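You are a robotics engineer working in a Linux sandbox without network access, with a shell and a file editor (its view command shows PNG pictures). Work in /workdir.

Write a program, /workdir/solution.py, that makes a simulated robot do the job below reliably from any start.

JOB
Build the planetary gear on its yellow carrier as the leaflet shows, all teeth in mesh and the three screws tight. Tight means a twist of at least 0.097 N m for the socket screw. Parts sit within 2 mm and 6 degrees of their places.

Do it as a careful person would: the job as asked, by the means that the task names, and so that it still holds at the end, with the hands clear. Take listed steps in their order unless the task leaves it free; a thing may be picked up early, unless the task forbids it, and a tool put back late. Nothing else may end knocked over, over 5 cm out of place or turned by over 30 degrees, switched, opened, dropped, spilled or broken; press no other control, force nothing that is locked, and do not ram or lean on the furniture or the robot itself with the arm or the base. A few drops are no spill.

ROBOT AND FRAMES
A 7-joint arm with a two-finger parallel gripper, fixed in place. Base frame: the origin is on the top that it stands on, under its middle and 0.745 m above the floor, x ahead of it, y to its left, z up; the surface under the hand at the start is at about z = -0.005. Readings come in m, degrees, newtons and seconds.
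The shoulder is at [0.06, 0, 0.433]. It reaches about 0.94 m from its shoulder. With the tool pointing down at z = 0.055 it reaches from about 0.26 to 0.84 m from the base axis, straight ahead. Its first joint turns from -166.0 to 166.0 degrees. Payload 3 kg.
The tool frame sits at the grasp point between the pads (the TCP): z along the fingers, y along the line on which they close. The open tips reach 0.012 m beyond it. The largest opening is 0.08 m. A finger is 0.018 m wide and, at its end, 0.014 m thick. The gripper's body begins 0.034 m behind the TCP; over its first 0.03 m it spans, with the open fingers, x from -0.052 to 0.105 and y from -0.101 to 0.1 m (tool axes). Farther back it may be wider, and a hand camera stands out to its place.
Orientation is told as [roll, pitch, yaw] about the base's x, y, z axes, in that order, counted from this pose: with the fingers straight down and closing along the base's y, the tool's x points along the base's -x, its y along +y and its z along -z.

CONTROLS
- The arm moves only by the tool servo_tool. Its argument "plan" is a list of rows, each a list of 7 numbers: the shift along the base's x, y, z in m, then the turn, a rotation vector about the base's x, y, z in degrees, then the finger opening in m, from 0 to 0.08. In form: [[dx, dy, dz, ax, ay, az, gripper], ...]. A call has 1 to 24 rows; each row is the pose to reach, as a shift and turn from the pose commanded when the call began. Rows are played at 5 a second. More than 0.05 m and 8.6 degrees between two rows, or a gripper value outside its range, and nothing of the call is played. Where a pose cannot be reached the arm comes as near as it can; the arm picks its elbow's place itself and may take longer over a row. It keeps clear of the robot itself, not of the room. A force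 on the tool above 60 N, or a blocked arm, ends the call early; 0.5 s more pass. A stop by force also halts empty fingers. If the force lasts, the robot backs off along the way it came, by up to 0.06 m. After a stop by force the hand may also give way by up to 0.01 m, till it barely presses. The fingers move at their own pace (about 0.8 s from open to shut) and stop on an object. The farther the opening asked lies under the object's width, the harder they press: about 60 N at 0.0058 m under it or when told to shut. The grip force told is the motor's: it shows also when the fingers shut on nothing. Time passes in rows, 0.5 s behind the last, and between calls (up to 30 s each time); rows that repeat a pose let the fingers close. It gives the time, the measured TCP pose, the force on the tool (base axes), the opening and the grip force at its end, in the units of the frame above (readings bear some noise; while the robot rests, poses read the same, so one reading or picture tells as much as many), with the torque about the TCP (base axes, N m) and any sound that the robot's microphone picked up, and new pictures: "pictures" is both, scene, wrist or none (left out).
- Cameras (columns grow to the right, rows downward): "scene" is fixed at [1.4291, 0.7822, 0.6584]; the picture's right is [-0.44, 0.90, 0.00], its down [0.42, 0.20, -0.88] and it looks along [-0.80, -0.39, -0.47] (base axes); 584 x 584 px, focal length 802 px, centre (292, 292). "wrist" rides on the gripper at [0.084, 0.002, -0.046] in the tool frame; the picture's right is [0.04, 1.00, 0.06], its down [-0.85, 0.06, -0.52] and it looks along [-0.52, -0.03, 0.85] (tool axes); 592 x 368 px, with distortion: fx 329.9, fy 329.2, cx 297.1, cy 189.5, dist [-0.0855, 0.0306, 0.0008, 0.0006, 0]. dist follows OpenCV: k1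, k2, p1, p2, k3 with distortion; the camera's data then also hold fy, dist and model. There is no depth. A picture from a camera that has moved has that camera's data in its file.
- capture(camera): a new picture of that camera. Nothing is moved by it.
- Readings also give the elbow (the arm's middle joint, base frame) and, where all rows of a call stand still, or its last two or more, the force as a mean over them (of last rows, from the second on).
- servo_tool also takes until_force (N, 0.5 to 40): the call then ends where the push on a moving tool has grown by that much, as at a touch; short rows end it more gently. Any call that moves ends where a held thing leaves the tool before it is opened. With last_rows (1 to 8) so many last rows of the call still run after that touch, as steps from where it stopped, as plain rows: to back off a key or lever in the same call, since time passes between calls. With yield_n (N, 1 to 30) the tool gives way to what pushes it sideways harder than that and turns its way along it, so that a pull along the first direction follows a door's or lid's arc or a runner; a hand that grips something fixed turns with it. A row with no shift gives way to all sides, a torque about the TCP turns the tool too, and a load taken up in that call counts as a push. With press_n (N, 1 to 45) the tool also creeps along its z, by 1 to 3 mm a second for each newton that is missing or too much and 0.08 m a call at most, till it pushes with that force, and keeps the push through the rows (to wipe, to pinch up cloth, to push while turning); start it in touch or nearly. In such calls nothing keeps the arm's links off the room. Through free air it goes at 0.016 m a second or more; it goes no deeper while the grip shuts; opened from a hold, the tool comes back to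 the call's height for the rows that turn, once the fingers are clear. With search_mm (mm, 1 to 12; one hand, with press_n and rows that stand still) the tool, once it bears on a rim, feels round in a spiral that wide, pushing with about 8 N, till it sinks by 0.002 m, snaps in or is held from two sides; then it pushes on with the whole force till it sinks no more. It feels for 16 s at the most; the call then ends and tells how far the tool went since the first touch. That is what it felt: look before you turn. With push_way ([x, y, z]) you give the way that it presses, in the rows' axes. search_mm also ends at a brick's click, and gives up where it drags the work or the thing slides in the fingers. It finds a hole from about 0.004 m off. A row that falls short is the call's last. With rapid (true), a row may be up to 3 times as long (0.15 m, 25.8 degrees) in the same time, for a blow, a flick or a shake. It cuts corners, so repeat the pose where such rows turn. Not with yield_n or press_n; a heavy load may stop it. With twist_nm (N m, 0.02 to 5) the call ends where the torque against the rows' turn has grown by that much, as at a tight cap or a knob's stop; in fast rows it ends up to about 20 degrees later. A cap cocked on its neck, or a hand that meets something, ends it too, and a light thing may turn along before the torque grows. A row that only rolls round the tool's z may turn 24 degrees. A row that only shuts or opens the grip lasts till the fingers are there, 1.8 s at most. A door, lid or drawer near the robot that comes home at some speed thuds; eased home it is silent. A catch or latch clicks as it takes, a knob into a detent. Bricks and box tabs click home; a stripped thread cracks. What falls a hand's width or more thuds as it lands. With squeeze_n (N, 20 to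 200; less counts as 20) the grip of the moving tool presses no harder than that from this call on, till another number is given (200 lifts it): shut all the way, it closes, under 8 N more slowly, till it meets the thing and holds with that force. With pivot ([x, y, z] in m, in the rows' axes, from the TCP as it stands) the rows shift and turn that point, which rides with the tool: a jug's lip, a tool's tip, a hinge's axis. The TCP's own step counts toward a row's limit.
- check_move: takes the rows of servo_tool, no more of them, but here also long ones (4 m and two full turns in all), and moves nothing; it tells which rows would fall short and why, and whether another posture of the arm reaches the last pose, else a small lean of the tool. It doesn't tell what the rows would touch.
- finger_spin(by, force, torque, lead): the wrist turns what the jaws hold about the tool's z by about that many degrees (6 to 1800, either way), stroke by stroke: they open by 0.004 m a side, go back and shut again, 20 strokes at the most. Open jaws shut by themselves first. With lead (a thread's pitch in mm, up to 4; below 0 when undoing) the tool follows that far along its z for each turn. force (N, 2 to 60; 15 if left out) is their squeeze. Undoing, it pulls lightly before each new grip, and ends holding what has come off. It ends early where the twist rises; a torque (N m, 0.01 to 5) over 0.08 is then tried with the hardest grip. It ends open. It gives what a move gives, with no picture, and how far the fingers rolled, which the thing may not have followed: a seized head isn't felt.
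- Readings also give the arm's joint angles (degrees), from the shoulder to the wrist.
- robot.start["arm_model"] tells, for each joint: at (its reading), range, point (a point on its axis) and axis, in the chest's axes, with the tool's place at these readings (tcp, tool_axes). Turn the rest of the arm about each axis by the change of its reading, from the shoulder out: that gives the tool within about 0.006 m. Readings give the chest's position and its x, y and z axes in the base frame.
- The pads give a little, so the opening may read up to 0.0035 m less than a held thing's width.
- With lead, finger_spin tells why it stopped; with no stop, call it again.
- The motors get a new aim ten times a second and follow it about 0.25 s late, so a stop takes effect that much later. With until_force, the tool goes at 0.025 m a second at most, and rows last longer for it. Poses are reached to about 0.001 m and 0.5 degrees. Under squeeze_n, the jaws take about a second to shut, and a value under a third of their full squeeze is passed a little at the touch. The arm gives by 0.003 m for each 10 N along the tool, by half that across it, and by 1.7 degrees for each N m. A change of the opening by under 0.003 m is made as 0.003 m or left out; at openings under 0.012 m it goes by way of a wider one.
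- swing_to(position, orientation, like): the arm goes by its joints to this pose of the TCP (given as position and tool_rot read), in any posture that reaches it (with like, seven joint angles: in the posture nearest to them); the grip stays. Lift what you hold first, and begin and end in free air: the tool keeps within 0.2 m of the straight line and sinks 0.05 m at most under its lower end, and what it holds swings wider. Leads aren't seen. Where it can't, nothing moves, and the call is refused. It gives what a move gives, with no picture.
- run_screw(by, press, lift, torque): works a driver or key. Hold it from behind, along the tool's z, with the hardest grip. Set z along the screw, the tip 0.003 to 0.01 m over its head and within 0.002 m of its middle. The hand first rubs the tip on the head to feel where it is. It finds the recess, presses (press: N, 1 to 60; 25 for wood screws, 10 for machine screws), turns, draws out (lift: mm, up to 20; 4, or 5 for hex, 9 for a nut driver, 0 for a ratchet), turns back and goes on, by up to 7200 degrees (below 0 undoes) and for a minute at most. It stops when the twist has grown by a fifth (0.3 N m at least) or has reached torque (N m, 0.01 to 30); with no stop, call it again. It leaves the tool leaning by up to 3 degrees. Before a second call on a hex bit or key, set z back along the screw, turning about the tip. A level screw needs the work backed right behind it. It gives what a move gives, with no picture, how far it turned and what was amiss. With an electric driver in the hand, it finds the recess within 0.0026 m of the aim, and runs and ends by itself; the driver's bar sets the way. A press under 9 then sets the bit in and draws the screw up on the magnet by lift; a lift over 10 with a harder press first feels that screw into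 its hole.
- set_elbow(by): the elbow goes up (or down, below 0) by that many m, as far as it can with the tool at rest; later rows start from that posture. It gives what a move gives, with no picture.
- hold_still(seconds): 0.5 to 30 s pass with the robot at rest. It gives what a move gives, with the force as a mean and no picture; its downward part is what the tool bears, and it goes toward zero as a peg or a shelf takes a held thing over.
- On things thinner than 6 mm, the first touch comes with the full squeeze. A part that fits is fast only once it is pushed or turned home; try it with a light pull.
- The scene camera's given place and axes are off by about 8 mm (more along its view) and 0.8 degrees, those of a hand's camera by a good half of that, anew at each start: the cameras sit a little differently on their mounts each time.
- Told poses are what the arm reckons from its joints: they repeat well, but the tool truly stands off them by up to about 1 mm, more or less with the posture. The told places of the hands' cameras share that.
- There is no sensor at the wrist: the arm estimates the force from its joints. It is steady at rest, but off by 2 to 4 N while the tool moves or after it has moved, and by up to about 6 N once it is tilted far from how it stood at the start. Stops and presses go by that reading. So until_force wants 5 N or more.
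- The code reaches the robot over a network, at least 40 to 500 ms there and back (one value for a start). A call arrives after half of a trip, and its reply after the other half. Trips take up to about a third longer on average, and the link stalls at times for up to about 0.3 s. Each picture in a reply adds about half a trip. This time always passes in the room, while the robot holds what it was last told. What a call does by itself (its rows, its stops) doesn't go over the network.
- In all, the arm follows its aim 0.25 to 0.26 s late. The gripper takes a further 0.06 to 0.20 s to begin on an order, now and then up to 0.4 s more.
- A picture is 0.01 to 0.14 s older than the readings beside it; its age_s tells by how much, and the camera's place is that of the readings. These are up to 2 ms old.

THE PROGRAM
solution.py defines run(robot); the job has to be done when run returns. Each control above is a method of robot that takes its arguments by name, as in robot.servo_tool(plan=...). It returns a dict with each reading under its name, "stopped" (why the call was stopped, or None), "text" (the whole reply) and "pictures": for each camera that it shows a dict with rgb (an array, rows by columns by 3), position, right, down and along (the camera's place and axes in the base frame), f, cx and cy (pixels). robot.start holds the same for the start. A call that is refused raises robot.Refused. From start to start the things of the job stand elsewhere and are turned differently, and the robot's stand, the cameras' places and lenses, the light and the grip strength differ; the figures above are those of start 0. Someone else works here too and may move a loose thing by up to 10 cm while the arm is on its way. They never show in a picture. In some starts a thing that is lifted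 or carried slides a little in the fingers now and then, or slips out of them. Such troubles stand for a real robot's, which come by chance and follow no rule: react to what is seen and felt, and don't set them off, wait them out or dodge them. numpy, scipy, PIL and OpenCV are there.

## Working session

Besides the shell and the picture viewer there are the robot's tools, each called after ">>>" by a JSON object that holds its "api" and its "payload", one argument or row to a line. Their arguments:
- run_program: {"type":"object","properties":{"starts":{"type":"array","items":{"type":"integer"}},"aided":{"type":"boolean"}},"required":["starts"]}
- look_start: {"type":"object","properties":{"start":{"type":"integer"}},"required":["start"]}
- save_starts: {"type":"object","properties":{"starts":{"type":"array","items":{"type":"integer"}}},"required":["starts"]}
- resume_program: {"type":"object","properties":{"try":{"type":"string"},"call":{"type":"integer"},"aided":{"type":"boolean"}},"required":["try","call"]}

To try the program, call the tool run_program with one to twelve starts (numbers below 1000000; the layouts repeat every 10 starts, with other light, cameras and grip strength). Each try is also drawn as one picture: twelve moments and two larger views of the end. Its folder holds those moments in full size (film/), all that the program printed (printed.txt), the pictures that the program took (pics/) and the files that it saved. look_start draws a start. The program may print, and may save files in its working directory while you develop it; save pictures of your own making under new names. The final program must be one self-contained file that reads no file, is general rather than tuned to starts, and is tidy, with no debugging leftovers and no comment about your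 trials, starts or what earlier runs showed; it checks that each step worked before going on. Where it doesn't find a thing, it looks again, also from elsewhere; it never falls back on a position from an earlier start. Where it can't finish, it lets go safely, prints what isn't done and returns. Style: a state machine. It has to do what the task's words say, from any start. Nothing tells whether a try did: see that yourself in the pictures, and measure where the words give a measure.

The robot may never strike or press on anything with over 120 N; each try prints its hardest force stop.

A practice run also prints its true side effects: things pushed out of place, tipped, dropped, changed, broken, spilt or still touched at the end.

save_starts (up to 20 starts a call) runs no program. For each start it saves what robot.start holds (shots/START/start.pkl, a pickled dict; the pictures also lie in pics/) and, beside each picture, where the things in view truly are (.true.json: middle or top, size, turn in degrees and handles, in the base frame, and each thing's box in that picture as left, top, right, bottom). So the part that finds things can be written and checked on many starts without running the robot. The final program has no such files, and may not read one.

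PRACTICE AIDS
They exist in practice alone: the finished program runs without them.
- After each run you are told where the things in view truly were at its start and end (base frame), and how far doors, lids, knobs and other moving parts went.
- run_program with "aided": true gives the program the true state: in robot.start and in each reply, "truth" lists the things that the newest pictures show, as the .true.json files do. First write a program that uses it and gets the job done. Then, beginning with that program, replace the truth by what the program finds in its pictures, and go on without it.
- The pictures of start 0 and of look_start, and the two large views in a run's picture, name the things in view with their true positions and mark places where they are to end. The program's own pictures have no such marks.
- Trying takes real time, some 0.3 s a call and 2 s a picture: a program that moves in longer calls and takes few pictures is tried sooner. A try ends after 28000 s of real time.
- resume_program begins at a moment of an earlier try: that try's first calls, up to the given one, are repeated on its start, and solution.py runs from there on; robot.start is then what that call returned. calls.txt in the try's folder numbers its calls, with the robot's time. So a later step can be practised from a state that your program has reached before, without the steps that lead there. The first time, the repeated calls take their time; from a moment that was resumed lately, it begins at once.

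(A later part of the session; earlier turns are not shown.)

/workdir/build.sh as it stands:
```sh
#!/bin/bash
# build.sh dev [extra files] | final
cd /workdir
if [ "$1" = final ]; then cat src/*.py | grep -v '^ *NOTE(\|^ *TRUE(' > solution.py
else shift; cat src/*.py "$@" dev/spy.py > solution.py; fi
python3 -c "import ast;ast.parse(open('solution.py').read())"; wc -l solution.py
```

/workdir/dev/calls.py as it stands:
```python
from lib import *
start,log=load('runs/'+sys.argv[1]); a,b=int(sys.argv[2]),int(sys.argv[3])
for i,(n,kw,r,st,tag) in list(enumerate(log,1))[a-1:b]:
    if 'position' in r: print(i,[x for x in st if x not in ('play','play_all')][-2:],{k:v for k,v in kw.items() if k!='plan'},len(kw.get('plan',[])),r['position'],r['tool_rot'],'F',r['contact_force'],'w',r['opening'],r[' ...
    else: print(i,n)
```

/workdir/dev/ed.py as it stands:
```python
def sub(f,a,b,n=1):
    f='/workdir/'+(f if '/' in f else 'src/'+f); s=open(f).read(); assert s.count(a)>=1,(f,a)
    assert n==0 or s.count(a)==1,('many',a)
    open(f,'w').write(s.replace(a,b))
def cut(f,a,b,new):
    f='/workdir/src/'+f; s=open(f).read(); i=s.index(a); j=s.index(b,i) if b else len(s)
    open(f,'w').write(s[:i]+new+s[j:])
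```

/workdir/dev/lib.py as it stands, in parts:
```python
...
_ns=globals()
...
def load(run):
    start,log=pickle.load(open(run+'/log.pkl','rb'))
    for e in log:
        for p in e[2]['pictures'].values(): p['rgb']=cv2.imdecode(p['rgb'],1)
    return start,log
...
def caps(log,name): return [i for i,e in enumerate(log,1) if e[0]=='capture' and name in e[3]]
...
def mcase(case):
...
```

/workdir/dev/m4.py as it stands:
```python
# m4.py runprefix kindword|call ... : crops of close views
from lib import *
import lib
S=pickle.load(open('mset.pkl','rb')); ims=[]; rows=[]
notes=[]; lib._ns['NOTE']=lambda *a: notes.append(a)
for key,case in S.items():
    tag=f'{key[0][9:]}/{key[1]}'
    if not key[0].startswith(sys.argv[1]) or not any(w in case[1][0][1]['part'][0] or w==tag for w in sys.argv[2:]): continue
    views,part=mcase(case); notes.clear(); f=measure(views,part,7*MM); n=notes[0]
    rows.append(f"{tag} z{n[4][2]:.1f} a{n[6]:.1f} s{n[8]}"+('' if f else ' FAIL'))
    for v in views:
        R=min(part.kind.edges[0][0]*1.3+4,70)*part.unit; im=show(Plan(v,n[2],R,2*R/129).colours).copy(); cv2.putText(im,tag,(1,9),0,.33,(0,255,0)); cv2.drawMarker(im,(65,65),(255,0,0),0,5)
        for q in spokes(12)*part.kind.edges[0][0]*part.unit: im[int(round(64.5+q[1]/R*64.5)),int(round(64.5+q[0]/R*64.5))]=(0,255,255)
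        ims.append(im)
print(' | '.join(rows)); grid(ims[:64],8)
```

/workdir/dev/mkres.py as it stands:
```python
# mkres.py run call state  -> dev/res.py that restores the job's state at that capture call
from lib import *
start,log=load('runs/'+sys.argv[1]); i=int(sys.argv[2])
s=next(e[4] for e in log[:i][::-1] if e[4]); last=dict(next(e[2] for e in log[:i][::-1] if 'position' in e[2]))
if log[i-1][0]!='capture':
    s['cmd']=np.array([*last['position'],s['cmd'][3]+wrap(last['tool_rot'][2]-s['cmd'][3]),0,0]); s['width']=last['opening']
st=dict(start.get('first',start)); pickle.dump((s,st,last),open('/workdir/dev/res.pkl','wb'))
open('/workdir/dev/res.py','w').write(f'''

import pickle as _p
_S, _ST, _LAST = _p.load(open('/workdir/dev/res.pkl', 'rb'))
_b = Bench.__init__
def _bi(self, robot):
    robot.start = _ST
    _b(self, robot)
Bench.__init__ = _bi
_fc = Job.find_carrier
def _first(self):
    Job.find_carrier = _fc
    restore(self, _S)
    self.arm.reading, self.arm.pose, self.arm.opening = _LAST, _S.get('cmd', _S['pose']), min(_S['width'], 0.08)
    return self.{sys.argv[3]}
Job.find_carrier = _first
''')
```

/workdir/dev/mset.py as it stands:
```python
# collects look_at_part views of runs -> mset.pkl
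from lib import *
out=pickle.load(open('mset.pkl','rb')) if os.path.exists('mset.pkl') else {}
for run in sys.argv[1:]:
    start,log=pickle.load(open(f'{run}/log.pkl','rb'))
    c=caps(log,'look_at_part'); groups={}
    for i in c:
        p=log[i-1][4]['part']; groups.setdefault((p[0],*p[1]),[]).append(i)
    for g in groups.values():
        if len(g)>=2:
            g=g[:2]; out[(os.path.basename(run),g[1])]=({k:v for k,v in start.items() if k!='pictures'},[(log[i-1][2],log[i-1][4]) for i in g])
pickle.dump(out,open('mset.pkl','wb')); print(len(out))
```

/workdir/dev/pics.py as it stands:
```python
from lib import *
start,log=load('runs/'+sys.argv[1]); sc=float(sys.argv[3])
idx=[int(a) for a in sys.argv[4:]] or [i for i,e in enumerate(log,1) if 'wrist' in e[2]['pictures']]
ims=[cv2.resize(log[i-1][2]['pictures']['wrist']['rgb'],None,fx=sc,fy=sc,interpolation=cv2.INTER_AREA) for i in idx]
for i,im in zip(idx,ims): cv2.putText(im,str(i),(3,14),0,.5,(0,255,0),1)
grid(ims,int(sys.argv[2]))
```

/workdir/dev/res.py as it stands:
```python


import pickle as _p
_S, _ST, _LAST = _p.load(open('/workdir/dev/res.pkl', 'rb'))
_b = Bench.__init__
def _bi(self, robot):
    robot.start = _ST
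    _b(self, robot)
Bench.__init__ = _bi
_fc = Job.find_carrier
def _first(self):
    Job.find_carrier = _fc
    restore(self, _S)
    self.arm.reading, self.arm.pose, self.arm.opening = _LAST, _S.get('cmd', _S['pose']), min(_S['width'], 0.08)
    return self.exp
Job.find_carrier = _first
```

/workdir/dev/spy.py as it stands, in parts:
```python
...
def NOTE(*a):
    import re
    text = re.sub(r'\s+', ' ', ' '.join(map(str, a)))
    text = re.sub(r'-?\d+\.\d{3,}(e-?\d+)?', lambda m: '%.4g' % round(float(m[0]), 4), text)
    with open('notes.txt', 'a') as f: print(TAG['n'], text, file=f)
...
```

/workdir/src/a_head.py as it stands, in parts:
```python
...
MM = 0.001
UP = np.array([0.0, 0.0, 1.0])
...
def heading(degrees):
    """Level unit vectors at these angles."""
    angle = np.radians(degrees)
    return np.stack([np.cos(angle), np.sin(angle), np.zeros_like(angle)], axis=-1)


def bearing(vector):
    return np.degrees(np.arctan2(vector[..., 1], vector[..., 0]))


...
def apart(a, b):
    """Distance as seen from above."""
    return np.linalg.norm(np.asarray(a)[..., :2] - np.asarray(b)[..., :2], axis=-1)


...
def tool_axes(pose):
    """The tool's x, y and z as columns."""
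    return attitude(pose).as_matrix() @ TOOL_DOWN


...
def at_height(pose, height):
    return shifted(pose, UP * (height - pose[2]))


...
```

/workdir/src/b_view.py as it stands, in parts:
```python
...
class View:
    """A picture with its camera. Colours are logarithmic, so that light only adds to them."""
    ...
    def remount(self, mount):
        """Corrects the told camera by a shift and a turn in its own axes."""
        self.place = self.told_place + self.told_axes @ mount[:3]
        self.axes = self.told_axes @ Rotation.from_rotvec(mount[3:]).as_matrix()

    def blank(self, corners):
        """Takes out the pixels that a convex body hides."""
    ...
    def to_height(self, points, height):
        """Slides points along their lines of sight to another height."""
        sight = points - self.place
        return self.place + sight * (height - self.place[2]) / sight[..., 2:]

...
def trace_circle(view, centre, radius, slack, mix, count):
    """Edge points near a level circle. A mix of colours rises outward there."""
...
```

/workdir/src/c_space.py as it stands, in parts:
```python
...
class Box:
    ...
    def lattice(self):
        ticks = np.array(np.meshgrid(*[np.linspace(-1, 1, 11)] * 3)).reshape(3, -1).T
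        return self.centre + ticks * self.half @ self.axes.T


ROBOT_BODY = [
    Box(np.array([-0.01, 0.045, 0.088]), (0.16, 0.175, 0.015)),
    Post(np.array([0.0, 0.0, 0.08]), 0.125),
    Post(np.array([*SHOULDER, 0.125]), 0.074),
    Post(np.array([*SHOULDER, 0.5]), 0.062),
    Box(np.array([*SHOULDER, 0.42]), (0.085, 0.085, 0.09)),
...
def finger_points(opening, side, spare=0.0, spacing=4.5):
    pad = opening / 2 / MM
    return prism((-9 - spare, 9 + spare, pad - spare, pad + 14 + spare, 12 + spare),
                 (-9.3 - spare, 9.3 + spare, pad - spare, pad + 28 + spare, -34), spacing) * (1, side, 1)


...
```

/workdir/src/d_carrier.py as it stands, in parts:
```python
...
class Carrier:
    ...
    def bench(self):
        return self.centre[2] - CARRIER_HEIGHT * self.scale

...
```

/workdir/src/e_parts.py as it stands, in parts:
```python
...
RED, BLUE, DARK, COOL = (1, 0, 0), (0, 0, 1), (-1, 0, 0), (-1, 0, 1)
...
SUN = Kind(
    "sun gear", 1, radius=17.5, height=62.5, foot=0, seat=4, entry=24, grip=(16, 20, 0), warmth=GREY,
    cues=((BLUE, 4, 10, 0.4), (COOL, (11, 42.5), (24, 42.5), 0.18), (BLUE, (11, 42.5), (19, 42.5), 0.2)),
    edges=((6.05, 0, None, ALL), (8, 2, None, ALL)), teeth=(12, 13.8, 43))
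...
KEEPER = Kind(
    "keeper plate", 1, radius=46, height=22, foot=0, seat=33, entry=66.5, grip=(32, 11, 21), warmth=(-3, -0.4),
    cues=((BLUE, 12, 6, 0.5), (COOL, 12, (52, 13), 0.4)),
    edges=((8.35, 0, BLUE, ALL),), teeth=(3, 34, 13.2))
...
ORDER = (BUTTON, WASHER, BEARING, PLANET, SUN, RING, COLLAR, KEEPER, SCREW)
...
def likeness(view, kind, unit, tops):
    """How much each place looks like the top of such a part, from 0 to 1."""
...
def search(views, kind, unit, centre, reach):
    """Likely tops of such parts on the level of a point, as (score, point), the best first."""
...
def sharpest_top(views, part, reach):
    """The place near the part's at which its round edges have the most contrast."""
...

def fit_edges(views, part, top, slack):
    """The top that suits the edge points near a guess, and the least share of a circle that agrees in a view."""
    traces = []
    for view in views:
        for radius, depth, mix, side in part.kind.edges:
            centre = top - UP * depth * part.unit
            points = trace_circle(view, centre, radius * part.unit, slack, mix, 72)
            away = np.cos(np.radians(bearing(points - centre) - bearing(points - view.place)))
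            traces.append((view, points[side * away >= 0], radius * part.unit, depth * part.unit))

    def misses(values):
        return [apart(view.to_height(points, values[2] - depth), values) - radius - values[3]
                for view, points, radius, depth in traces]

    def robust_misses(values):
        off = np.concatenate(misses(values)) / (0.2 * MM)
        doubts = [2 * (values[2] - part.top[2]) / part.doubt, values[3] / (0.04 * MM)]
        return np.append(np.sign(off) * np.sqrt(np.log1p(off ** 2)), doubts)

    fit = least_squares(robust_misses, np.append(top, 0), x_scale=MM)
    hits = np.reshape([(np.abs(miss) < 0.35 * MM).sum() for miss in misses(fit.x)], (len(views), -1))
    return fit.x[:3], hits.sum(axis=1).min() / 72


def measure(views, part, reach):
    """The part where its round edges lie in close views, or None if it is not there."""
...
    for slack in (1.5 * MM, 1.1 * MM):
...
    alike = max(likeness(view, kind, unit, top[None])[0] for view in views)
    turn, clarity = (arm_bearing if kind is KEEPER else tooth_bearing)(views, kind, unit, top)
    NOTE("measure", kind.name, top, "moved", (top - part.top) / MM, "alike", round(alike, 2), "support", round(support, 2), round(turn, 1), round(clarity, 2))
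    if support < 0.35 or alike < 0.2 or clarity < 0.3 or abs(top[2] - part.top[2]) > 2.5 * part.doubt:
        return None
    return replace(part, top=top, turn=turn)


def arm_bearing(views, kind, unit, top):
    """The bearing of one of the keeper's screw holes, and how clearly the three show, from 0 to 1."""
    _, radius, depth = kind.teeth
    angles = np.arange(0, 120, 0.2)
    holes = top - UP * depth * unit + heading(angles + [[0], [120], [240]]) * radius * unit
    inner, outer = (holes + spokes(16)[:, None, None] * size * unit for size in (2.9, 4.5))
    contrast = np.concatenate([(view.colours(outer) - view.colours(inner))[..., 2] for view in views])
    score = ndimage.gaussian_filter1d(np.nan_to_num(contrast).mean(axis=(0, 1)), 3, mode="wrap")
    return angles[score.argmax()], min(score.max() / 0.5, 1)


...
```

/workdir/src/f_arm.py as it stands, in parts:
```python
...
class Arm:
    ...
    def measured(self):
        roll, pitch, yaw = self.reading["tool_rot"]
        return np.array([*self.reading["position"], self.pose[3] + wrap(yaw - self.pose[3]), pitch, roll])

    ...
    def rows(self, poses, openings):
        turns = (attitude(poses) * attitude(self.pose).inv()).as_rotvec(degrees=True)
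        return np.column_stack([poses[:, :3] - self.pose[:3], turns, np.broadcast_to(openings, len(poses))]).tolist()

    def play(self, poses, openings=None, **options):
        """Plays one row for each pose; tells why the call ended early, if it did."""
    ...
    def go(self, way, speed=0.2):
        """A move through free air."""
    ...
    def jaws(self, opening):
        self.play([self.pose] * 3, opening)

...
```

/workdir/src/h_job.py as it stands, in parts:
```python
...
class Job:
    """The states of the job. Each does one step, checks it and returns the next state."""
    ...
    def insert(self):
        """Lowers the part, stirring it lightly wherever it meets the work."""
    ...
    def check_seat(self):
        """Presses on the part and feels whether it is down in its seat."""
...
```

View /workdir/v/m.png

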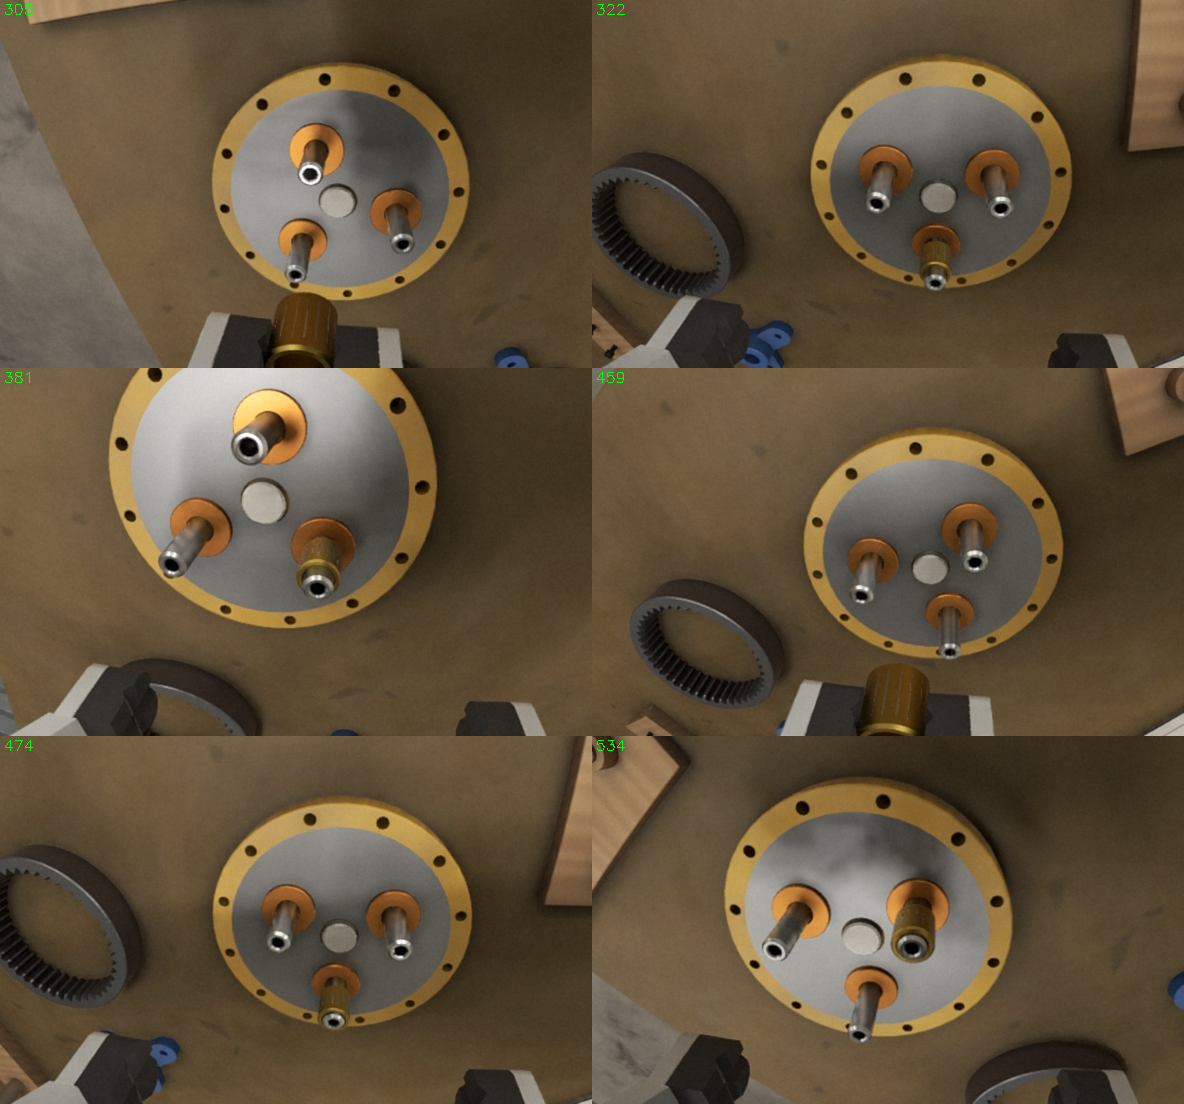

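```bash
cd /workdir && python3 dev/mkres.py 031_start53 466 exp; cat > dev/exp.py <<'E'
def exp(self):
    b, arm = self.bench, self.arm
    arm.opening = 0
    def say(t): NOTE(t, arm.reading['position'], arm.reading['tool_rot'], arm.reading['contact_force'], arm.reading['wrist_torque'], arm.width, (arm.reading['stopped'] or '')[:60])
    p = arm.pose.copy()
    for f in (10, 16, 22, 30):
        arm.play([at_height(p, arm.pose[2])] * 8, press_n=f, push_way=[0, 0, -1]); say(f)
        if arm.measured[2] < 0.04: break
    arm.jaws(0.021); say('open'); arm.go([at_height(p, 0.09)], 0.06)
    self.bench.fitted.append((self.kind, self.number))
    try: self.check_seat()
    except Trouble as t: NOTE(t)
Job.exp = exp
E
./build.sh dev dev/res.py dev/exp.py
```

```text
1820 solution.py
```

>>> {"api": "resume_program", "payload": {
  "try": "031_start53",
  "call": 466
}}

```text
start 53: the program ran to its end; ended at 880 s after 14 calls; force stops 0; side effects: none; picture: runs/032_start53/film.png
truly, at the start (base frame, m): thrust washer middle [0.36, -0.05, 0.017], turned -4.0 degrees; thrust washer middle [0.368, 0.003, 0.017], turned -12.0 degrees; thrust washer middle [0.375, 0.057, 0.017], turned 1.0 degrees; needle bearing middle [0.291, -0.022, 0.015], turned 55.0 degrees; needle bearing middle [0.292, 0.023, 0.015], turned -69.0 degrees; needle bearing middle [0.3, 0.067, 0.015], turned 163.0 degrees; planet gear middle [0.231, -0.032, 0.015], turned -164.0 degrees; planet gear middle [0.239, 0.022, 0.015], turned 3.0 degrees; planet gear middle [0.261, 0.082, 0.015], turned -157.0 degrees; spacer collar middle [0.166, -0.023, 0.018], turned -8.0 degrees; spacer collar middle [0.174, 0.031, 0.018], turned -64.0 degrees; spacer collar middle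 [0.181, 0.084, 0.018], turned -8.0 degrees; thrust button middle [0.347, 0.152, 0.0], turned 32.0 degrees; sun gear middle [0.235, 0.204, 0.025], turned -5.0 degrees; ring gear middle [0.715, 0.057, 0.007], turned 6.0 degrees; keeper plate middle [0.716, 0.2, 0.006], turned -9.0 degrees
truly, at the end (base frame, m): thrust washer middle [0.496, 0.066, 0.016], turned -13.0 degrees; thrust washer middle [0.532, 0.108, 0.016], turned 9.0 degrees; thrust washer middle [0.55, 0.056, 0.016], turned 3.0 degrees; needle bearing middle [0.292, -0.023, 0.015], turned 55.0 degrees; needle bearing middle [0.292, 0.022, 0.015], turned -69.0 degrees; needle bearing middle [0.532, 0.108, 0.028], turned 169.0 degrees; planet gear middle [0.231, -0.032, 0.015], turned -165.0 degrees; planet gear middle [0.239, 0.021, 0.015], turned 2.0 degrees; spacer collar middle [0.167, -0.023, 0.018], turned -8.0 degrees; thrust button middle [0.526, 0.077, 0.015], turned 4.0 degrees; ring gear middle [0.715, 0.057, 0.007], turned 6.0 degrees; keeper plate middle [0.716, 0.2, 0.006], turned -9.0 degrees; socket screw middle [0.889, 0.107, 0.014], turned 60.0 degrees; socket screw middle [0.889, 0.139, 0.014], turned 166.0 degrees; socket screw middle [0.888, 0.171, 0.014], turned 141.0 degrees; planet carrier middle [0.526, 0.077, 0.022], turned -11.0 degrees
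Not done, because None: 3 x needle bearing not fitted; 3 x planet gear not fitted; 1 x sun gear not fitted; 1 x ring gear not fitted; 3 x spacer collar not fitted; 1 x keeper plate not fitted; 3 x socket screw not tight
```

```bash
cd /workdir && cut -c1-200 $(ls -d runs/* | tail -1)/notes.txt
```

```text
1 10 [0.5319, 0.1069, 0.048] [0.0, -0.1, 54.5] [-2.7, -0.4, 10.9] [0.23, -0.1, -0.08] 0.0155 
2 16 [0.5321, 0.1066, 0.0423] [0.1, -0.1, 54.5] [-3.7, -1.5, 12.7] [0.2, -0.05, -0.01] 0.0155 
3 22 [0.532, 0.1071, 0.0376] [0.0, -0.1, 54.5] [-6.3, -1.4, 21.1] [0.1, 0.05, -0.03] 0.0155 
4 open [0.5318, 0.1072, 0.0375] [0.1, -0.1, 54.5] [-0.5, 1.9, 2.7] [0.12, -0.21, 0.08] 0.0215 
5 sync [-0.2 0.2 -6.4 0. 0.4 0.1]
9 carrier 0.02 0 (array([ 0.2822, 0.1788, -0.1693]), 0.0153)
14 seat [-0.0082]
14 cpu 1 112
```

```bash
cd /workdir && sed -n '/^851 =====/,/^1052 =====/p' runs/031_start56/notes.txt | grep -v 'stock\|key \|elbow\|inserted\|searched\| ! ' | cut -c1-170; python3 dev/calls.py 031_start56 925 968 | grep -v capture | cut -c1-170 | grep -v "'go'\]\|jaws\|shut"; python3 dev/pics.py 031_start56 3 0.7 $(grep capture runs/031_start56/calls.txt | awk '$1>890 && $1<1010 {print $1}' | awk 'NR%2==1' | tail -9 | tr '\n' ' ')
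```

```text
851 ===== socket screw 1
851 plan 3.481 Hold(pitch=32, twist=0) [ 0.7526 0.3661 0.0334 -84. 32. 0. ]
858 measure socket screw [0.7534 0.3657 0.0212] moved [ 0.6442 0.3589 -2.53] alike 1.0 support 1.0 0.0 1.0
858 replan 3.639 Hold(pitch=32, twist=0) [ 0.7533 0.3665 0.0309 -84. 32. 0. ]
863 grasped 8.874 [-0.1779 -0.6011 0.2138 -0.1 0.1 0.1 ]
865 fitting 0.4992 [ 0.5352 0.1592 0.0725 -59.12 32. 0. ] 0.0
868 carrier 0.02 0 None
871 carrier 0.02 0 (array([-0.4746, 1.07, -0.0703]), -0.0579)
881 carrier 0.02 0 (array([0.1802, 0.0032, 0.0343]), -0.1676)
886 keeper 0.1218
889 proud 6.088
917 proud 0.088
953 sync [-0.5506 1.597 0.1 0.2459 -0.1 0.1 ]
958 sync [ 0.2494 -1.703 0. -0.1541 0.1 -0.3 ]
961 sync [-0.0506 2.097 0. 0.1459 0. 0.1 ]
967 tighten ['before', 0.0, -0.5, 0.0, -0.5, 3.5, 'x', -20.0, 'end']
970 ===== socket screw 2
970 plan 3.167 Hold(pitch=-12, twist=0) [ 0.7762 0.3428 0.0322 84. -12. 0. ]
976 measure socket screw [0.7773 0.3451 0.021 ] moved [ 0.8007 -0.2067 -2.724] alike 0.99 support 0.85 0.0 1.0
976 replan 3.339 Hold(pitch=-12, twist=0) [ 0.777 0.3426 0.0295 84. -12. 0. ]
981 grasped 8.874 [-0.1124 -0.0095 -0.0169 -0.2 0. 0. ]
983 fitting 0.5477 [ 0.4953 0.1188 0.0714 16.65 -12. 0. ] 0.0
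986 carrier 0.02 0 (array([-20.45, 6.26, 0.0514]), 12.08)
997 TROUBLE the socket screw does not go in
999 sync [-2.2 2.6 -3.674 0.2 0.2 0.3 ]
1003 carrier 0.13 0 (array([-3.427, -1.688, 0.7332]), -1.848)
1003 fitting 0.7081 [ 0.5024 0.099 0.0714 86.89 -12. 0. ] 0.0
1006 carrier 0.02 0 (array([ 0.0937, -0.2482, 0.1875]), -0.1354)
1017 TROUBLE the socket screw does not go in
1019 sync [-0.1 0.6 -2.474 0. -0.1 -0.1 ]
1031 carrier 0.13 0 (array([-1.679, 3.272, 0.7717]), -0.4381)
1052 ===== socket screw 2
925 ['tighten', 'hard_stroke'] {} 3 [0.5356, 0.1593, 0.0645] [0.2, -0.1, 75.1] F [2.0, 2.8, -1.2] w 0.0075 49.8 
931 ['tighten', 'hard_stroke'] {} 4 [0.5357, 0.1595, 0.0643] [0.0, -0.3, 75.2] F [1.5, 1.7, -1.0] w 0.0075 49.7 
937 ['tighten', 'hard_stroke'] {} 5 [0.5356, 0.1593, 0.0649] [0.1, 0.1, 75.3] F [-0.4, 1.2, 0.1] w 0.0075 50.5 
943 ['tighten', 'hard_stroke'] {} 6 [0.5359, 0.16, 0.0647] [-0.4, 0.0, 75.0] F [3.2, 1.3, -1.0] w 0.0075 49.9 
949 ['tighten', 'hard_stroke'] {} 7 [0.5353, 0.1597, 0.0646] [0.1, -0.1, 75.0] F [0.0, 1.7, -0.8] w 0.008 50.0 
956 ['tighten', 'hard_stroke'] {'twist_nm': 0.11} 6 [0.5357, 0.1579, 0.0647] [-0.3, 0.1, 75.1] F [-0.7, 0.0, -0.9] w 0.0077 49.7 
964 ['tighten', 'hard_stroke'] {'twist_nm': 0.11} 8 [0.5355, 0.1582, 0.0646] [0.1, 0.0, 94.5] F [0.2, 0.3, -1.6] w 0.0077 49.8 row 3: the to
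968 check_move
```

View /workdir/v/m.png

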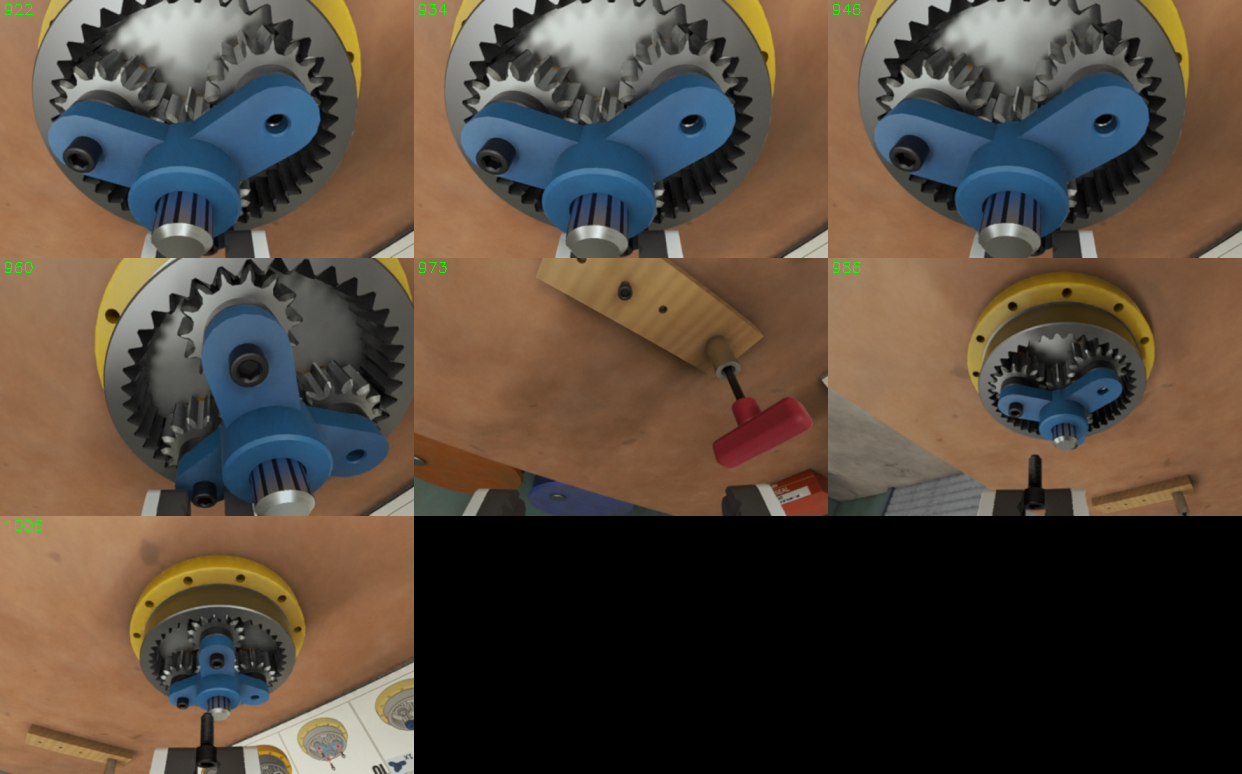

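```bash
cd /workdir && grep -h ' tighten ' runs/01[3-9]*/notes.txt runs/02[0-6]*/notes.txt | cut -c1-150 | tail -32; grep -h ' tighten ' runs/031*/notes.txt | sed "s/'before', //; s/, 'end'//; s/\.0//g; s/,//g; s/'//g; s/^[0-9]* tighten//" | tr '\n' ' '
```

```text
853 ! tighten stopped in row 3: the torque grew by the amount asked; the commanded p {}
904 tighten x0/-1.0/0.0 0/-1.0/0.5 0/-1.0/0.0 1/-1.0/0.0 1/-1.0/0.0 1/-1.0/0.0 1/-1.0/0.0 1/-1.0/0.0 2/-1.0/0.0 2/-1.0/0.0
980 ! tighten stopped in row 3: the torque grew by the amount asked; the commanded p {}
1031 tighten 0 0 0 0 1 1 1 6 6
1172 ! tighten stopped in row 8: the torque grew by the amount asked; the commanded p {}
1223 tighten x0 x0 x0/0.0/-0.5 x0 x0/0.0/-0.5 x1/0.0/-0.5 x1 x1/0.0/-0.5 1/0.0/-0.5 1/0.0/-0.5 1 1 1/0.0/-0.5 2 2/0.0/-0.5 3/0.0/-0.5 3
988 ! tighten stopped in row 2: the torque grew by the amount asked; the commanded p {}
1039 tighten 0 0 1/0.0/0.5 2/0.0/0.5 5 5 5 6 6
1139 ! tighten stopped in row 3: the torque grew by the amount asked; the commanded p {}
1190 tighten x0 x0 x1 x1 x2 0 0 0 0 1 2/-1.0/-0.5 2/-1.0/-1.0 3/-1.0/-1.0 5/-1.0/-1.0
1263 ! tighten stopped in row 3: the torque grew by the amount asked; the commanded p {}
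1314 tighten -2/-1.0/0.0 -1/-1.0/0.0 -1/-1.0/0.0 0/-1.0/0.0 0/-1.0/0.0 0/-1.0/0.0 1/-1.0/0.0 1/-1.0/0.0 3/-1.0/-0.5
905 ! tighten stopped in row 5: the torque grew by the amount asked; the commanded p {}  [0 0 0 0 0 x 0] 1022 ! tighten stopped in row 5: the torque grew by the amount asked; the commanded p {}  [0 0 0 0 0 x x 0] 1181 ! tighten stopped in row 8: the torque grew by the amount asked; the commanded p {}  [0 0 0 0 0 x x x x x x 0] 758 ! tighten stopped in row 4: the torque grew by the amount asked; the commanded p {}  [0 0 -0.5 -0.5 -0.5 -0.5] 877 ! tighten stopped in row 3: the torque grew by the amount asked; the commanded p {}  [0 0 0 -0.5 0 x x 0]  [0 -3.5] 797 ! tighten stopped in row 3: the torque grew by the amount asked; the commanded p {}  [0 0 0 0 0 x x x 0] 905 ! tighten stopped in row 3: the torque grew by the amount asked; the commanded p {}  [0 0 0 0 0 0] 1029 ! tighten stopped in row 4: the torque grew by the amount asked; the commanded p {}  [0 0 0 0 0 0] 742 ! tighten stopped in row 5: the torque grew by the amount asked; the commanded p {}  [0 0 0 0 0 0] 854 ! tighten stopped in row 4: the torque grew by the amount asked; the commanded p {}  [0 0 0 0 0 x 0.5] 1013 ! tighten stopped in row 8: the torque grew by the amount asked; the commanded p {}  [0 0 0 0 -0.5 x x 0]  [0 -18] 834 ! tighten stopped in row 3: the torque grew by the amount asked; the commanded p {}  [-0.5 -0.5 0 0 0 0] 947 ! tighten stopped in row 3: the torque grew by the amount asked; the commanded p {}  [0 0 0 0 0 0]  [-0.5 -6.5] 964 ! tighten stopped in row 3: the torque grew by the amount asked; the commanded p {}  [0 -0.5 0 -0.5 3.5 x -20] 934 ! tighten stopped in row 5: the torque grew by the amount asked; the commanded p {}  [0 0 0 0 0 x 0] 1073 ! tighten stopped in row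 5: the torque grew by the amount asked; the commanded p {}  [0 0 0 0 0 0] 1181 ! tighten stopped in row 3: the torque grew by the amount asked; the commanded p {}  [0 0 0 0 0 0] 775 ! tighten stopped in row 5: the torque grew by the amount asked; the commanded p {}  [0 0 0 0 0 x x 0] 878 ! tighten stopped in row 4: the torque grew by the amount asked; the commanded p {}  [0.5 0 0 0 0 0] 984 ! tighten stopped in row 4: the torque grew by the amount asked; the commanded p {}  [0 0 0 0 0.5 0]  [-8]  [-9]  [-4] 
```

```bash
cd /workdir && sed -n '/^834 =====/,/^902 =====/p' runs/031_start59/notes.txt | grep 'carrier\|fitting' | cut -c1-170; python3 dev/pics.py 031_start59 3 0.7 $(grep capture runs/031_start59/calls.txt | awk '$1>848 && $1<870 {print $1}' | tr '\n' ' '); cp v/m.png v/a.png;  sed -n '/^73 =====/,/TROUBLE/p' runs/031_start56/notes.txt | cut -c1-170; python3 dev/calls.py 031_start56 80 90 | cut -c1-170; cd dev; python3 mset.py ../runs/031*; python3 m4.py 031 sun 57/946 59/253 40/668
```

```text
863 fitting 0.7809 [ 0.4423 0.4358 0.0763 54.59 50. 0. ] 0.0
863 TROUBLE the carrier is not where it was
868 carrier 0.13 0 (array([ 8.809, 11.62, 0.0618]), 4.779)
868 fitting 0.5744 [ 0.465 0.4402 0.0763 23.37 50. 0. ] 0.0
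868 TROUBLE the carrier is not where it was
881 carrier 0.13 0 (array([-0.3268, -0.0276, 0.4298]), -0.0207)
73 ===== thrust button 0
73 plan 5.105 Hold(pitch=12, twist=0) [ 0.2861 0.0595 0.0102 -0. 12. 0. ]
79 measure thrust button [0.2834 0.0599 0.0004] moved [-0.1857 0.3788 -0.943 ] alike 1.0 support 0.93 0.0 1.0
79 replan 5.373 Hold(pitch=12, twist=0) [ 0.2859 0.0599 0.0092 0. 12. 0. ]
84 grasped 0.0 [ 0.4696 -0.5598 -0.0423 0. -0.1 -0.1 ]
84 TROUBLE the thrust button is not in the fingers
80 ['grasp', 'go'] {} 2 [0.2999, 0.06, 0.0761] [-0.1, 11.9, 0.0] F [0.4, 0.3, -0.8] w 0.026 0.0 
81 check_move
82 ['feel', 'probe'] {'until_force': 7} 23 [0.2867, 0.0602, 0.0197] [0.0, 11.9, 0.0] F [-0.1, 1.0, -0.1] w 0.026 0.1 
83 ['feel', 'probe'] {'until_force': 7} 7 [0.2863, 0.0594, 0.0092] [-0.1, 11.9, 0.0] F [0.6, 3.2, -0.4] w 0.026 0.1 
84 ['grasp', 'shut'] {'squeeze_n': 40} 6 [0.2864, 0.0593, 0.0092] [-0.1, 11.9, 0.0] F [0.6, 3.2, -0.4] w 0.0 38.6 
85 ['let_go', 'jaws'] {} 3 [0.2863, 0.0593, 0.0091] [-0.1, 11.9, 0.0] F [0.6, 3.2, -0.4] w 0.023 0.0 
86 check_move
87 ['rise', 'go'] {} 16 [0.286, 0.0601, 0.1737] [0.0, 11.9, 0.0] F [-0.3, 0.0, -1.4] w 0.023 0.0 
88 ['let_go', 'jaws'] {} 3 [0.2861, 0.06, 0.1737] [0.0, 11.9, 0.0] F [-0.3, 0.0, -1.4] w 0.08 0.0 
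89 check_move
90 check_move
556
40/428 z-0.0 a0.0 s1.51 FAIL | 40/555 z0.2 a0.3 s1.06 | 40/668 z-0.8 a0.8 s0.35 FAIL | 51/431 z0.5 a0.7 s1.65 | 52/448 z-0.1 a0.6 s1.57 | 54/426 z-1.0 a0.7 s1.46 | 55/430 z-0.3 a0.8 s1.72 | 56/562 z-0.7 a0.8 s1.58 | 57/498 z-0.3 a0.0 s1.06 FAIL | 57/617 z-0.5 a0.6 s1.43 | 57/946 z-2.2 a1.0 s0.29 FAIL | 58/442 z-0.5 a0.3 s1.6 | 59/253 z1.0 a1.0 s0.1 FAIL | 59/486 z-0.4 a0.4 s1.42
```

View /workdir/v/a.png

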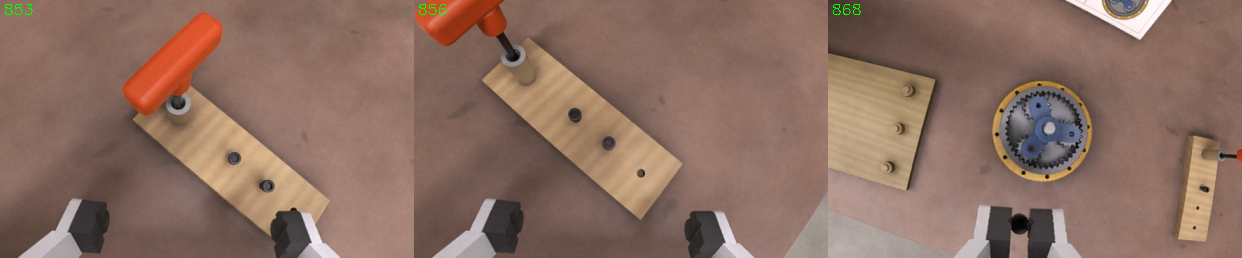

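View /workdir/v/m.png

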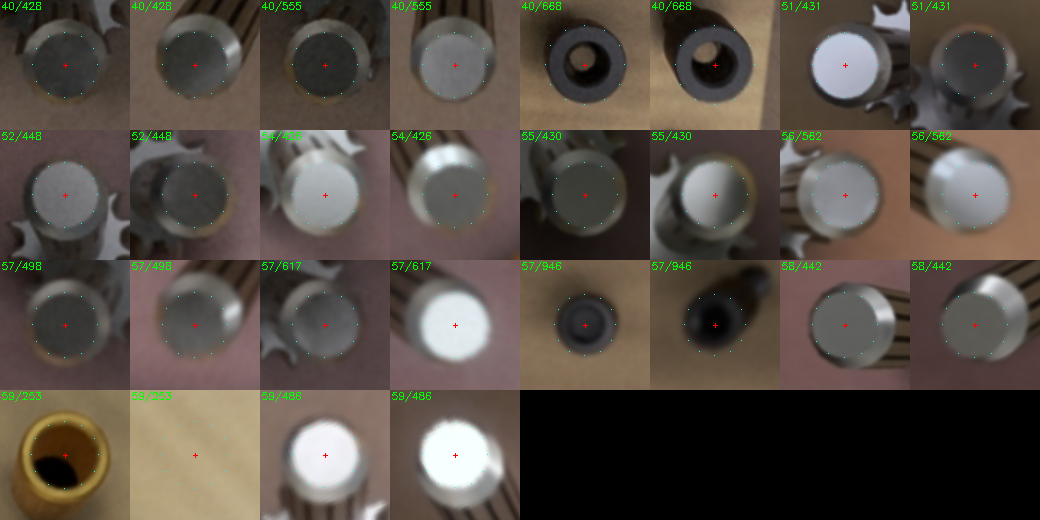

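```bash
cd /workdir/dev && cat > /tmp/q.py <<'E'
import sys,re; sys.path.insert(0,'/workdir/dev')
from lib import *
S=pickle.load(open('mset.pkl','rb')); rows={}; sup={}
import lib; notes=[]; lib._ns['NOTE']=lambda *a:notes.append(a)
for key,case in S.items():
    if key[0][:3] not in('027','031') or case[1][0][1]['part'][0].split()[1] not in sys.argv[1:]: continue
    views,part=mcase(case); notes.clear(); f=measure(views,part,4*MM); top=notes[0][2]
    sup.setdefault(part.kind.name,[]).append((notes[0][8],key[0][9:]+'/%d'%key[1]))
    for v in views:
        for j,(radius,depth,mix,side) in enumerate(part.kind.edges):
            c=top-UP*depth*part.unit; p=trace_circle(v,c,radius*part.unit,1.1*MM,mix,72)
            aw=np.cos(np.radians(bearing(p-c)-bearing(p-v.place))); p=p[side*aw>=0]
            if len(p)>5: rows.setdefault((part.kind.name,j),[]).append((np.median(apart(p,c)-radius*part.unit)/MM,len(p)))
            if notes[0][8]<0.45: print(key,j,len(p),np.percentile(apart(p,c)-radius*part.unit,[10,50,90]).round(5)*1000 if len(p) else '')
for k,v in rows.items(): print(k,np.percentile(np.array(v),[5,50,95],axis=0).T.round(2).tolist())
for k,v in sup.items(): print(k,len(v),[(float(a),b) for a,b in sorted(v)[:6]])
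E
python3 /tmp/q.py collar > /tmp/a.txt & python3 /tmp/q.py screw; wait; cat /tmp/a.txt
```

```text
('031_start40', 806) 0 42 [-0.24 -0.14  0.17]
('031_start40', 806) 1 30 [-0.25 -0.16  0.06]
('031_start40', 806) 0 37 [-0.42 -0.09  0.45]
('031_start40', 806) 1 31 [-0.57 -0.03  0.45]
('031_start56', 1162) 0 39 [-0.8  -0.42  0.1 ]
('031_start56', 1162) 1 30 [-0.86 -0.77 -0.06]
('031_start56', 1162) 0 4 [-0.17 -0.11 -0.08]
('031_start56', 1162) 1 17 [-0.78  0.33  0.8 ]
('031_start57', 946) 0 42 [-0.19 -0.1   0.13]
('031_start57', 946) 1 30 [-0.28 -0.11  0.12]
('031_start57', 946) 0 37 [-0.75 -0.31  0.51]
('031_start57', 946) 1 33 [-0.74 -0.52  0.44]
('031_start57', 980) 0 42 [-0.05  0.03  0.28]
('031_start57', 980) 1 30 [-0.1  -0.01  0.18]
('031_start57', 980) 0 37 [-0.43 -0.08  0.4 ]
('031_start57', 980) 1 27 [-0.63 -0.09  0.58]
('socket screw', 0) [[-0.14, -0.01, 0.15], [37.0, 39.0, 56.8]]
('socket screw', 1) [[-0.16, -0.06, 0.11], [17.1, 32.0, 35.0]]
socket screw 62 [(0.14, '56/1162'), (0.29, '57/946'), (0.39, '57/980'), (0.4, '40/806'), (0.46, '40/1052'), (0.46, '59/1012')]
('027_start46', 502) 0 39 [-0.06 -0.    0.06]
('027_start46', 502) 1 34 [-0.06  0.17  0.24]
('027_start46', 502) 0 39 [-0.17  0.58  0.83]
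('027_start46', 502) 1 33 [-0.65 -0.49  0.21]
('031_start40', 668) 0 40 [-0.39  0.4   0.82]
('031_start40', 668) 1 27 [-0.72 -0.33  0.34]
('031_start40', 668) 0 39 [-0.03  0.14  0.35]
('031_start40', 668) 1 32 [-0.05  0.23  0.52]
('spacer collar', 0) [[-0.09, 0.08, 0.27], [38.0, 40.0, 50.0]]
('spacer collar', 1) [[-0.46, 0.05, 0.29], [24.0, 32.0, 34.0]]
spacer collar 59 [(0.33, '46/502'), (0.35, '40/668'), (0.53, '59/563'), (0.57, '57/729'), (0.65, '57/763'), (0.68, '40/634')]
```

```bash
cd /workdir && python3 - <<'E'
import sys; sys.path.insert(0,'dev')
from ed import *
cut('e_parts.py','def fit_edges','def arm_bearing','''def fit_edges(views, part, top, slack):
    """The top that suits the edge points near a guess, and the least share of a circle that agrees in a view.

    The arm reckons a little differently in each posture, so the first view may give way sideways to the second.
    """
    parallax = views[0].to_height(top, 1.0) - views[1].to_height(top, 1.0)
    traces = []
    for view, give in zip(views, (heading(bearing(parallax) + 90), 0)):
        for radius, depth, mix, side in part.kind.edges:
            centre = top - UP * depth * part.unit
            points = trace_circle(view, centre, radius * part.unit, slack, mix, 72)
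            away = np.cos(np.radians(bearing(points - centre) - bearing(points - view.place)))
            traces.append((view, give, points[side * away >= 0], radius * part.unit, depth * part.unit))

    def misses(values):
        return [apart(view.to_height(points, values[2] - depth) + give * values[4], values) - radius - values[3]
                for view, give, points, radius, depth in traces]

    def robust_misses(values):
        off = np.concatenate(misses(values)) / (0.2 * MM)
        doubts = [2 * (values[2] - part.top[2]) / part.doubt, values[3] / (0.04 * MM), values[4] / (0.25 * MM)]
        return np.append(np.sign(off) * np.sqrt(np.log1p(off ** 2)), doubts)

    fit = least_squares(robust_misses, np.append(top, (0, 0)), x_scale=MM)
    hits = np.reshape([(np.abs(miss) < 0.35 * MM).sum() for miss in misses(fit.x)], (len(views), -1))
    return fit.x[:3], hits.sum(axis=1).min() / 72


def measure(views, part, reach):
    """The part where its round edges lie in two close views, or None if it is not there."""
    kind, unit, top = part.kind, part.unit, sharpest_top(views, part, reach)
    for slack in (1.5 * MM, 1.3 * MM):
        top, support = fit_edges(views, part, top, slack)
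    alike = max(likeness(view, kind, unit, top[None])[0] for view in views)
    turn, clarity = (arm_bearing if kind is KEEPER else tooth_bearing)(views, kind, unit, top)
    NOTE("measure", kind.name, top, "moved", (top - part.top) / MM, "alike", round(alike, 2), "support", round(support, 2), round(turn, 1), round(clarity, 2))
    known = clarity > 0.3 if kind.teeth[0] else alike > 0.2
    if support < 0.35 or not known or abs(top[2] - part.top[2]) > 2.5 * part.doubt:
        return None
    return replace(part, top=top, turn=turn)


''')
E
cd dev; python3 /tmp/q.py collar > /tmp/a.txt & python3 /tmp/q.py screw | tail -1; wait; tail -1 /tmp/a.txt
cat > sv.py <<'E'
# caches the first survey of runs: sv.py RUNDIRS -> sv/<name>.pkl
from lib import *
os.makedirs('sv',exist_ok=True)
for run in sys.argv[1:]:
    start,log=pickle.load(open(run+'/log.pkl','rb'))
    first=next(i for i,e in enumerate(log,1) if 'look_at_part' in e[3])
    c=[i for i in caps(log,'look_down_at') if i<first]; s=log[caps(log,'look_at_part')[0]-1][4]
    pickle.dump((s,[(log[i-1][2],log[i-1][4]) for i in c]),open('sv/'+os.path.basename(run)+'.pkl','wb'))
E
cat >> lib.py <<'E'
def survey(f):
    s,L=pickle.load(open(f,'rb')); views=[]
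    for r,t in L:
        p=dict(r['pictures']['wrist']); p['rgb']=cv2.imdecode(p['rgb'],1); v=View(p); v.remount(s['mount']); v.cast=s['cast']
        for side in (1,-1): v.blank(finger_points(t['width'],side,1.5)@tool_axes(t['pose']).T+t['pose'][:3])
        v.blank(Box(*s['leaflet']).lattice()); v.blank(ROBOT_BODY[0].lattice()); views.append(v)
    return views,Carrier(*s['carrier']),s
E
python3 sv.py ../runs/027* ../runs/031*
cat > /tmp/q3.py <<'E'
import sys,re; sys.path.insert(0,'/workdir/dev')
from lib import *
G=42.5
V=[SUN.cues,
 ((None,4,10,0.3),(COOL,(11,G),(24,G),0.18),(BLUE,(11,G),(19,G),0.2)),
 ((COOL,4,(26,G),0.15),(COOL,(11,G),(22,G),0.15),(None,(11,G),(19,G),0.3)),
 ((COOL,4,(26,G),0.15),(None,4,10,0.25),(COOL,(11,G),(22,G),0.15),(BLUE,(11,G),(19,G),0.15))]
for f in sorted(glob.glob('/workdir/dev/sv/'+sys.argv[1]+'*')):
    views,car,s=survey(f); u=car.scale*MM; T=[(p[0],p[1]) for p in s['loose']]; K={k.name:k for k in ORDER}; out=[]
    for cues in V:
        kind=replace(SUN,cues=cues); tr=[0];fa=[0]
        for sc,p in search(views,kind,u,np.append(car.centre[:2],car.bench+kind.height*u),0.5):
            if apart(p,car.centre)<0.08: continue
            n,q=min(T,key=lambda t:apart(t[1],p)); d=apart(q,p)
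            if n==SUN.name and d<0.012: tr.append(sc); off=d/MM
            elif all(apart(q,p)>(K[n].radius+5)*u for n,q in T): fa.append(sc)
        out.append('%.2f/%.2f(%.0f)'%(max(tr),max(fa),off))
    print(f[-6:-4],*out,flush=True)
E
python3 /tmp/q3.py 027 > /tmp/a.txt & python3 /tmp/q3.py 031; wait; cat /tmp/a.txt
```

```text
socket screw 62 [(0.11, '56/1162'), (0.4, '43/958'), (0.47, '43/824'), (0.58, '43/712'), (0.58, '49/887'), (0.65, '49/767')]
spacer collar 59 [(0.69, '43/488'), (0.69, '59/639'), (0.71, '41/490'), (0.71, '43/524'), (0.74, '48/541'), (0.75, '40/634')]
40 0.74/0.00(0) 0.84/0.00(0) 0.90/0.00(0) 0.86/0.00(0)
51 0.73/0.00(0) 0.81/0.00(2) 0.89/0.00(0) 0.82/0.00(1)
52 0.40/0.00(0) 0.51/0.00(1) 0.70/0.00(1) 0.51/0.00(1)
53 0.70/0.00(0) 0.84/0.00(1) 0.90/0.00(1) 0.85/0.00(0)
54 0.70/0.00(0) 0.77/0.00(1) 0.85/0.00(1) 0.76/0.00(0)
55 0.53/0.00(0) 0.60/0.00(0) 0.71/0.00(0) 0.62/0.00(0)
56 0.76/0.00(0) 0.82/0.00(0) 0.90/0.00(2) 0.83/0.00(0)
57 0.51/0.00(0) 0.69/0.00(0) 0.83/0.00(1) 0.71/0.00(0)
58 0.64/0.00(0) 0.76/0.00(1) 0.92/0.26(1) 0.81/0.00(2)
59 0.73/0.00(0) 0.85/0.00(1) 0.93/0.00(0) 0.88/0.00(0)
40 0.80/0.00(0) 0.86/0.00(0) 0.92/0.00(0) 0.86/0.00(1)
41 0.66/0.00(0) 0.71/0.00(1) 0.80/0.00(3) 0.73/0.00(1)
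42 0.60/0.00(0) 0.66/0.00(0) 0.84/0.00(1) 0.66/0.00(1)
43 0.67/0.00(0) 0.85/0.00(1) 0.93/0.00(1) 0.87/0.00(1)
44 0.81/0.00(0) 0.87/0.00(0) 0.91/0.00(1) 0.86/0.00(0)
45 0.67/0.00(0) 0.70/0.00(0) 0.79/0.00(0) 0.69/0.00(0)
46 0.82/0.00(0) 0.83/0.00(0) 0.91/0.00(1) 0.84/0.00(0)
47 0.55/0.00(0) 0.69/0.00(0) 0.86/0.00(3) 0.69/0.00(0)
48 0.66/0.00(0) 0.78/0.00(0) 0.90/0.00(0) 0.80/0.00(0)
49 0.84/0.00(0) 0.94/0.00(0) 0.97/0.00(1) 0.96/0.00(0)
```

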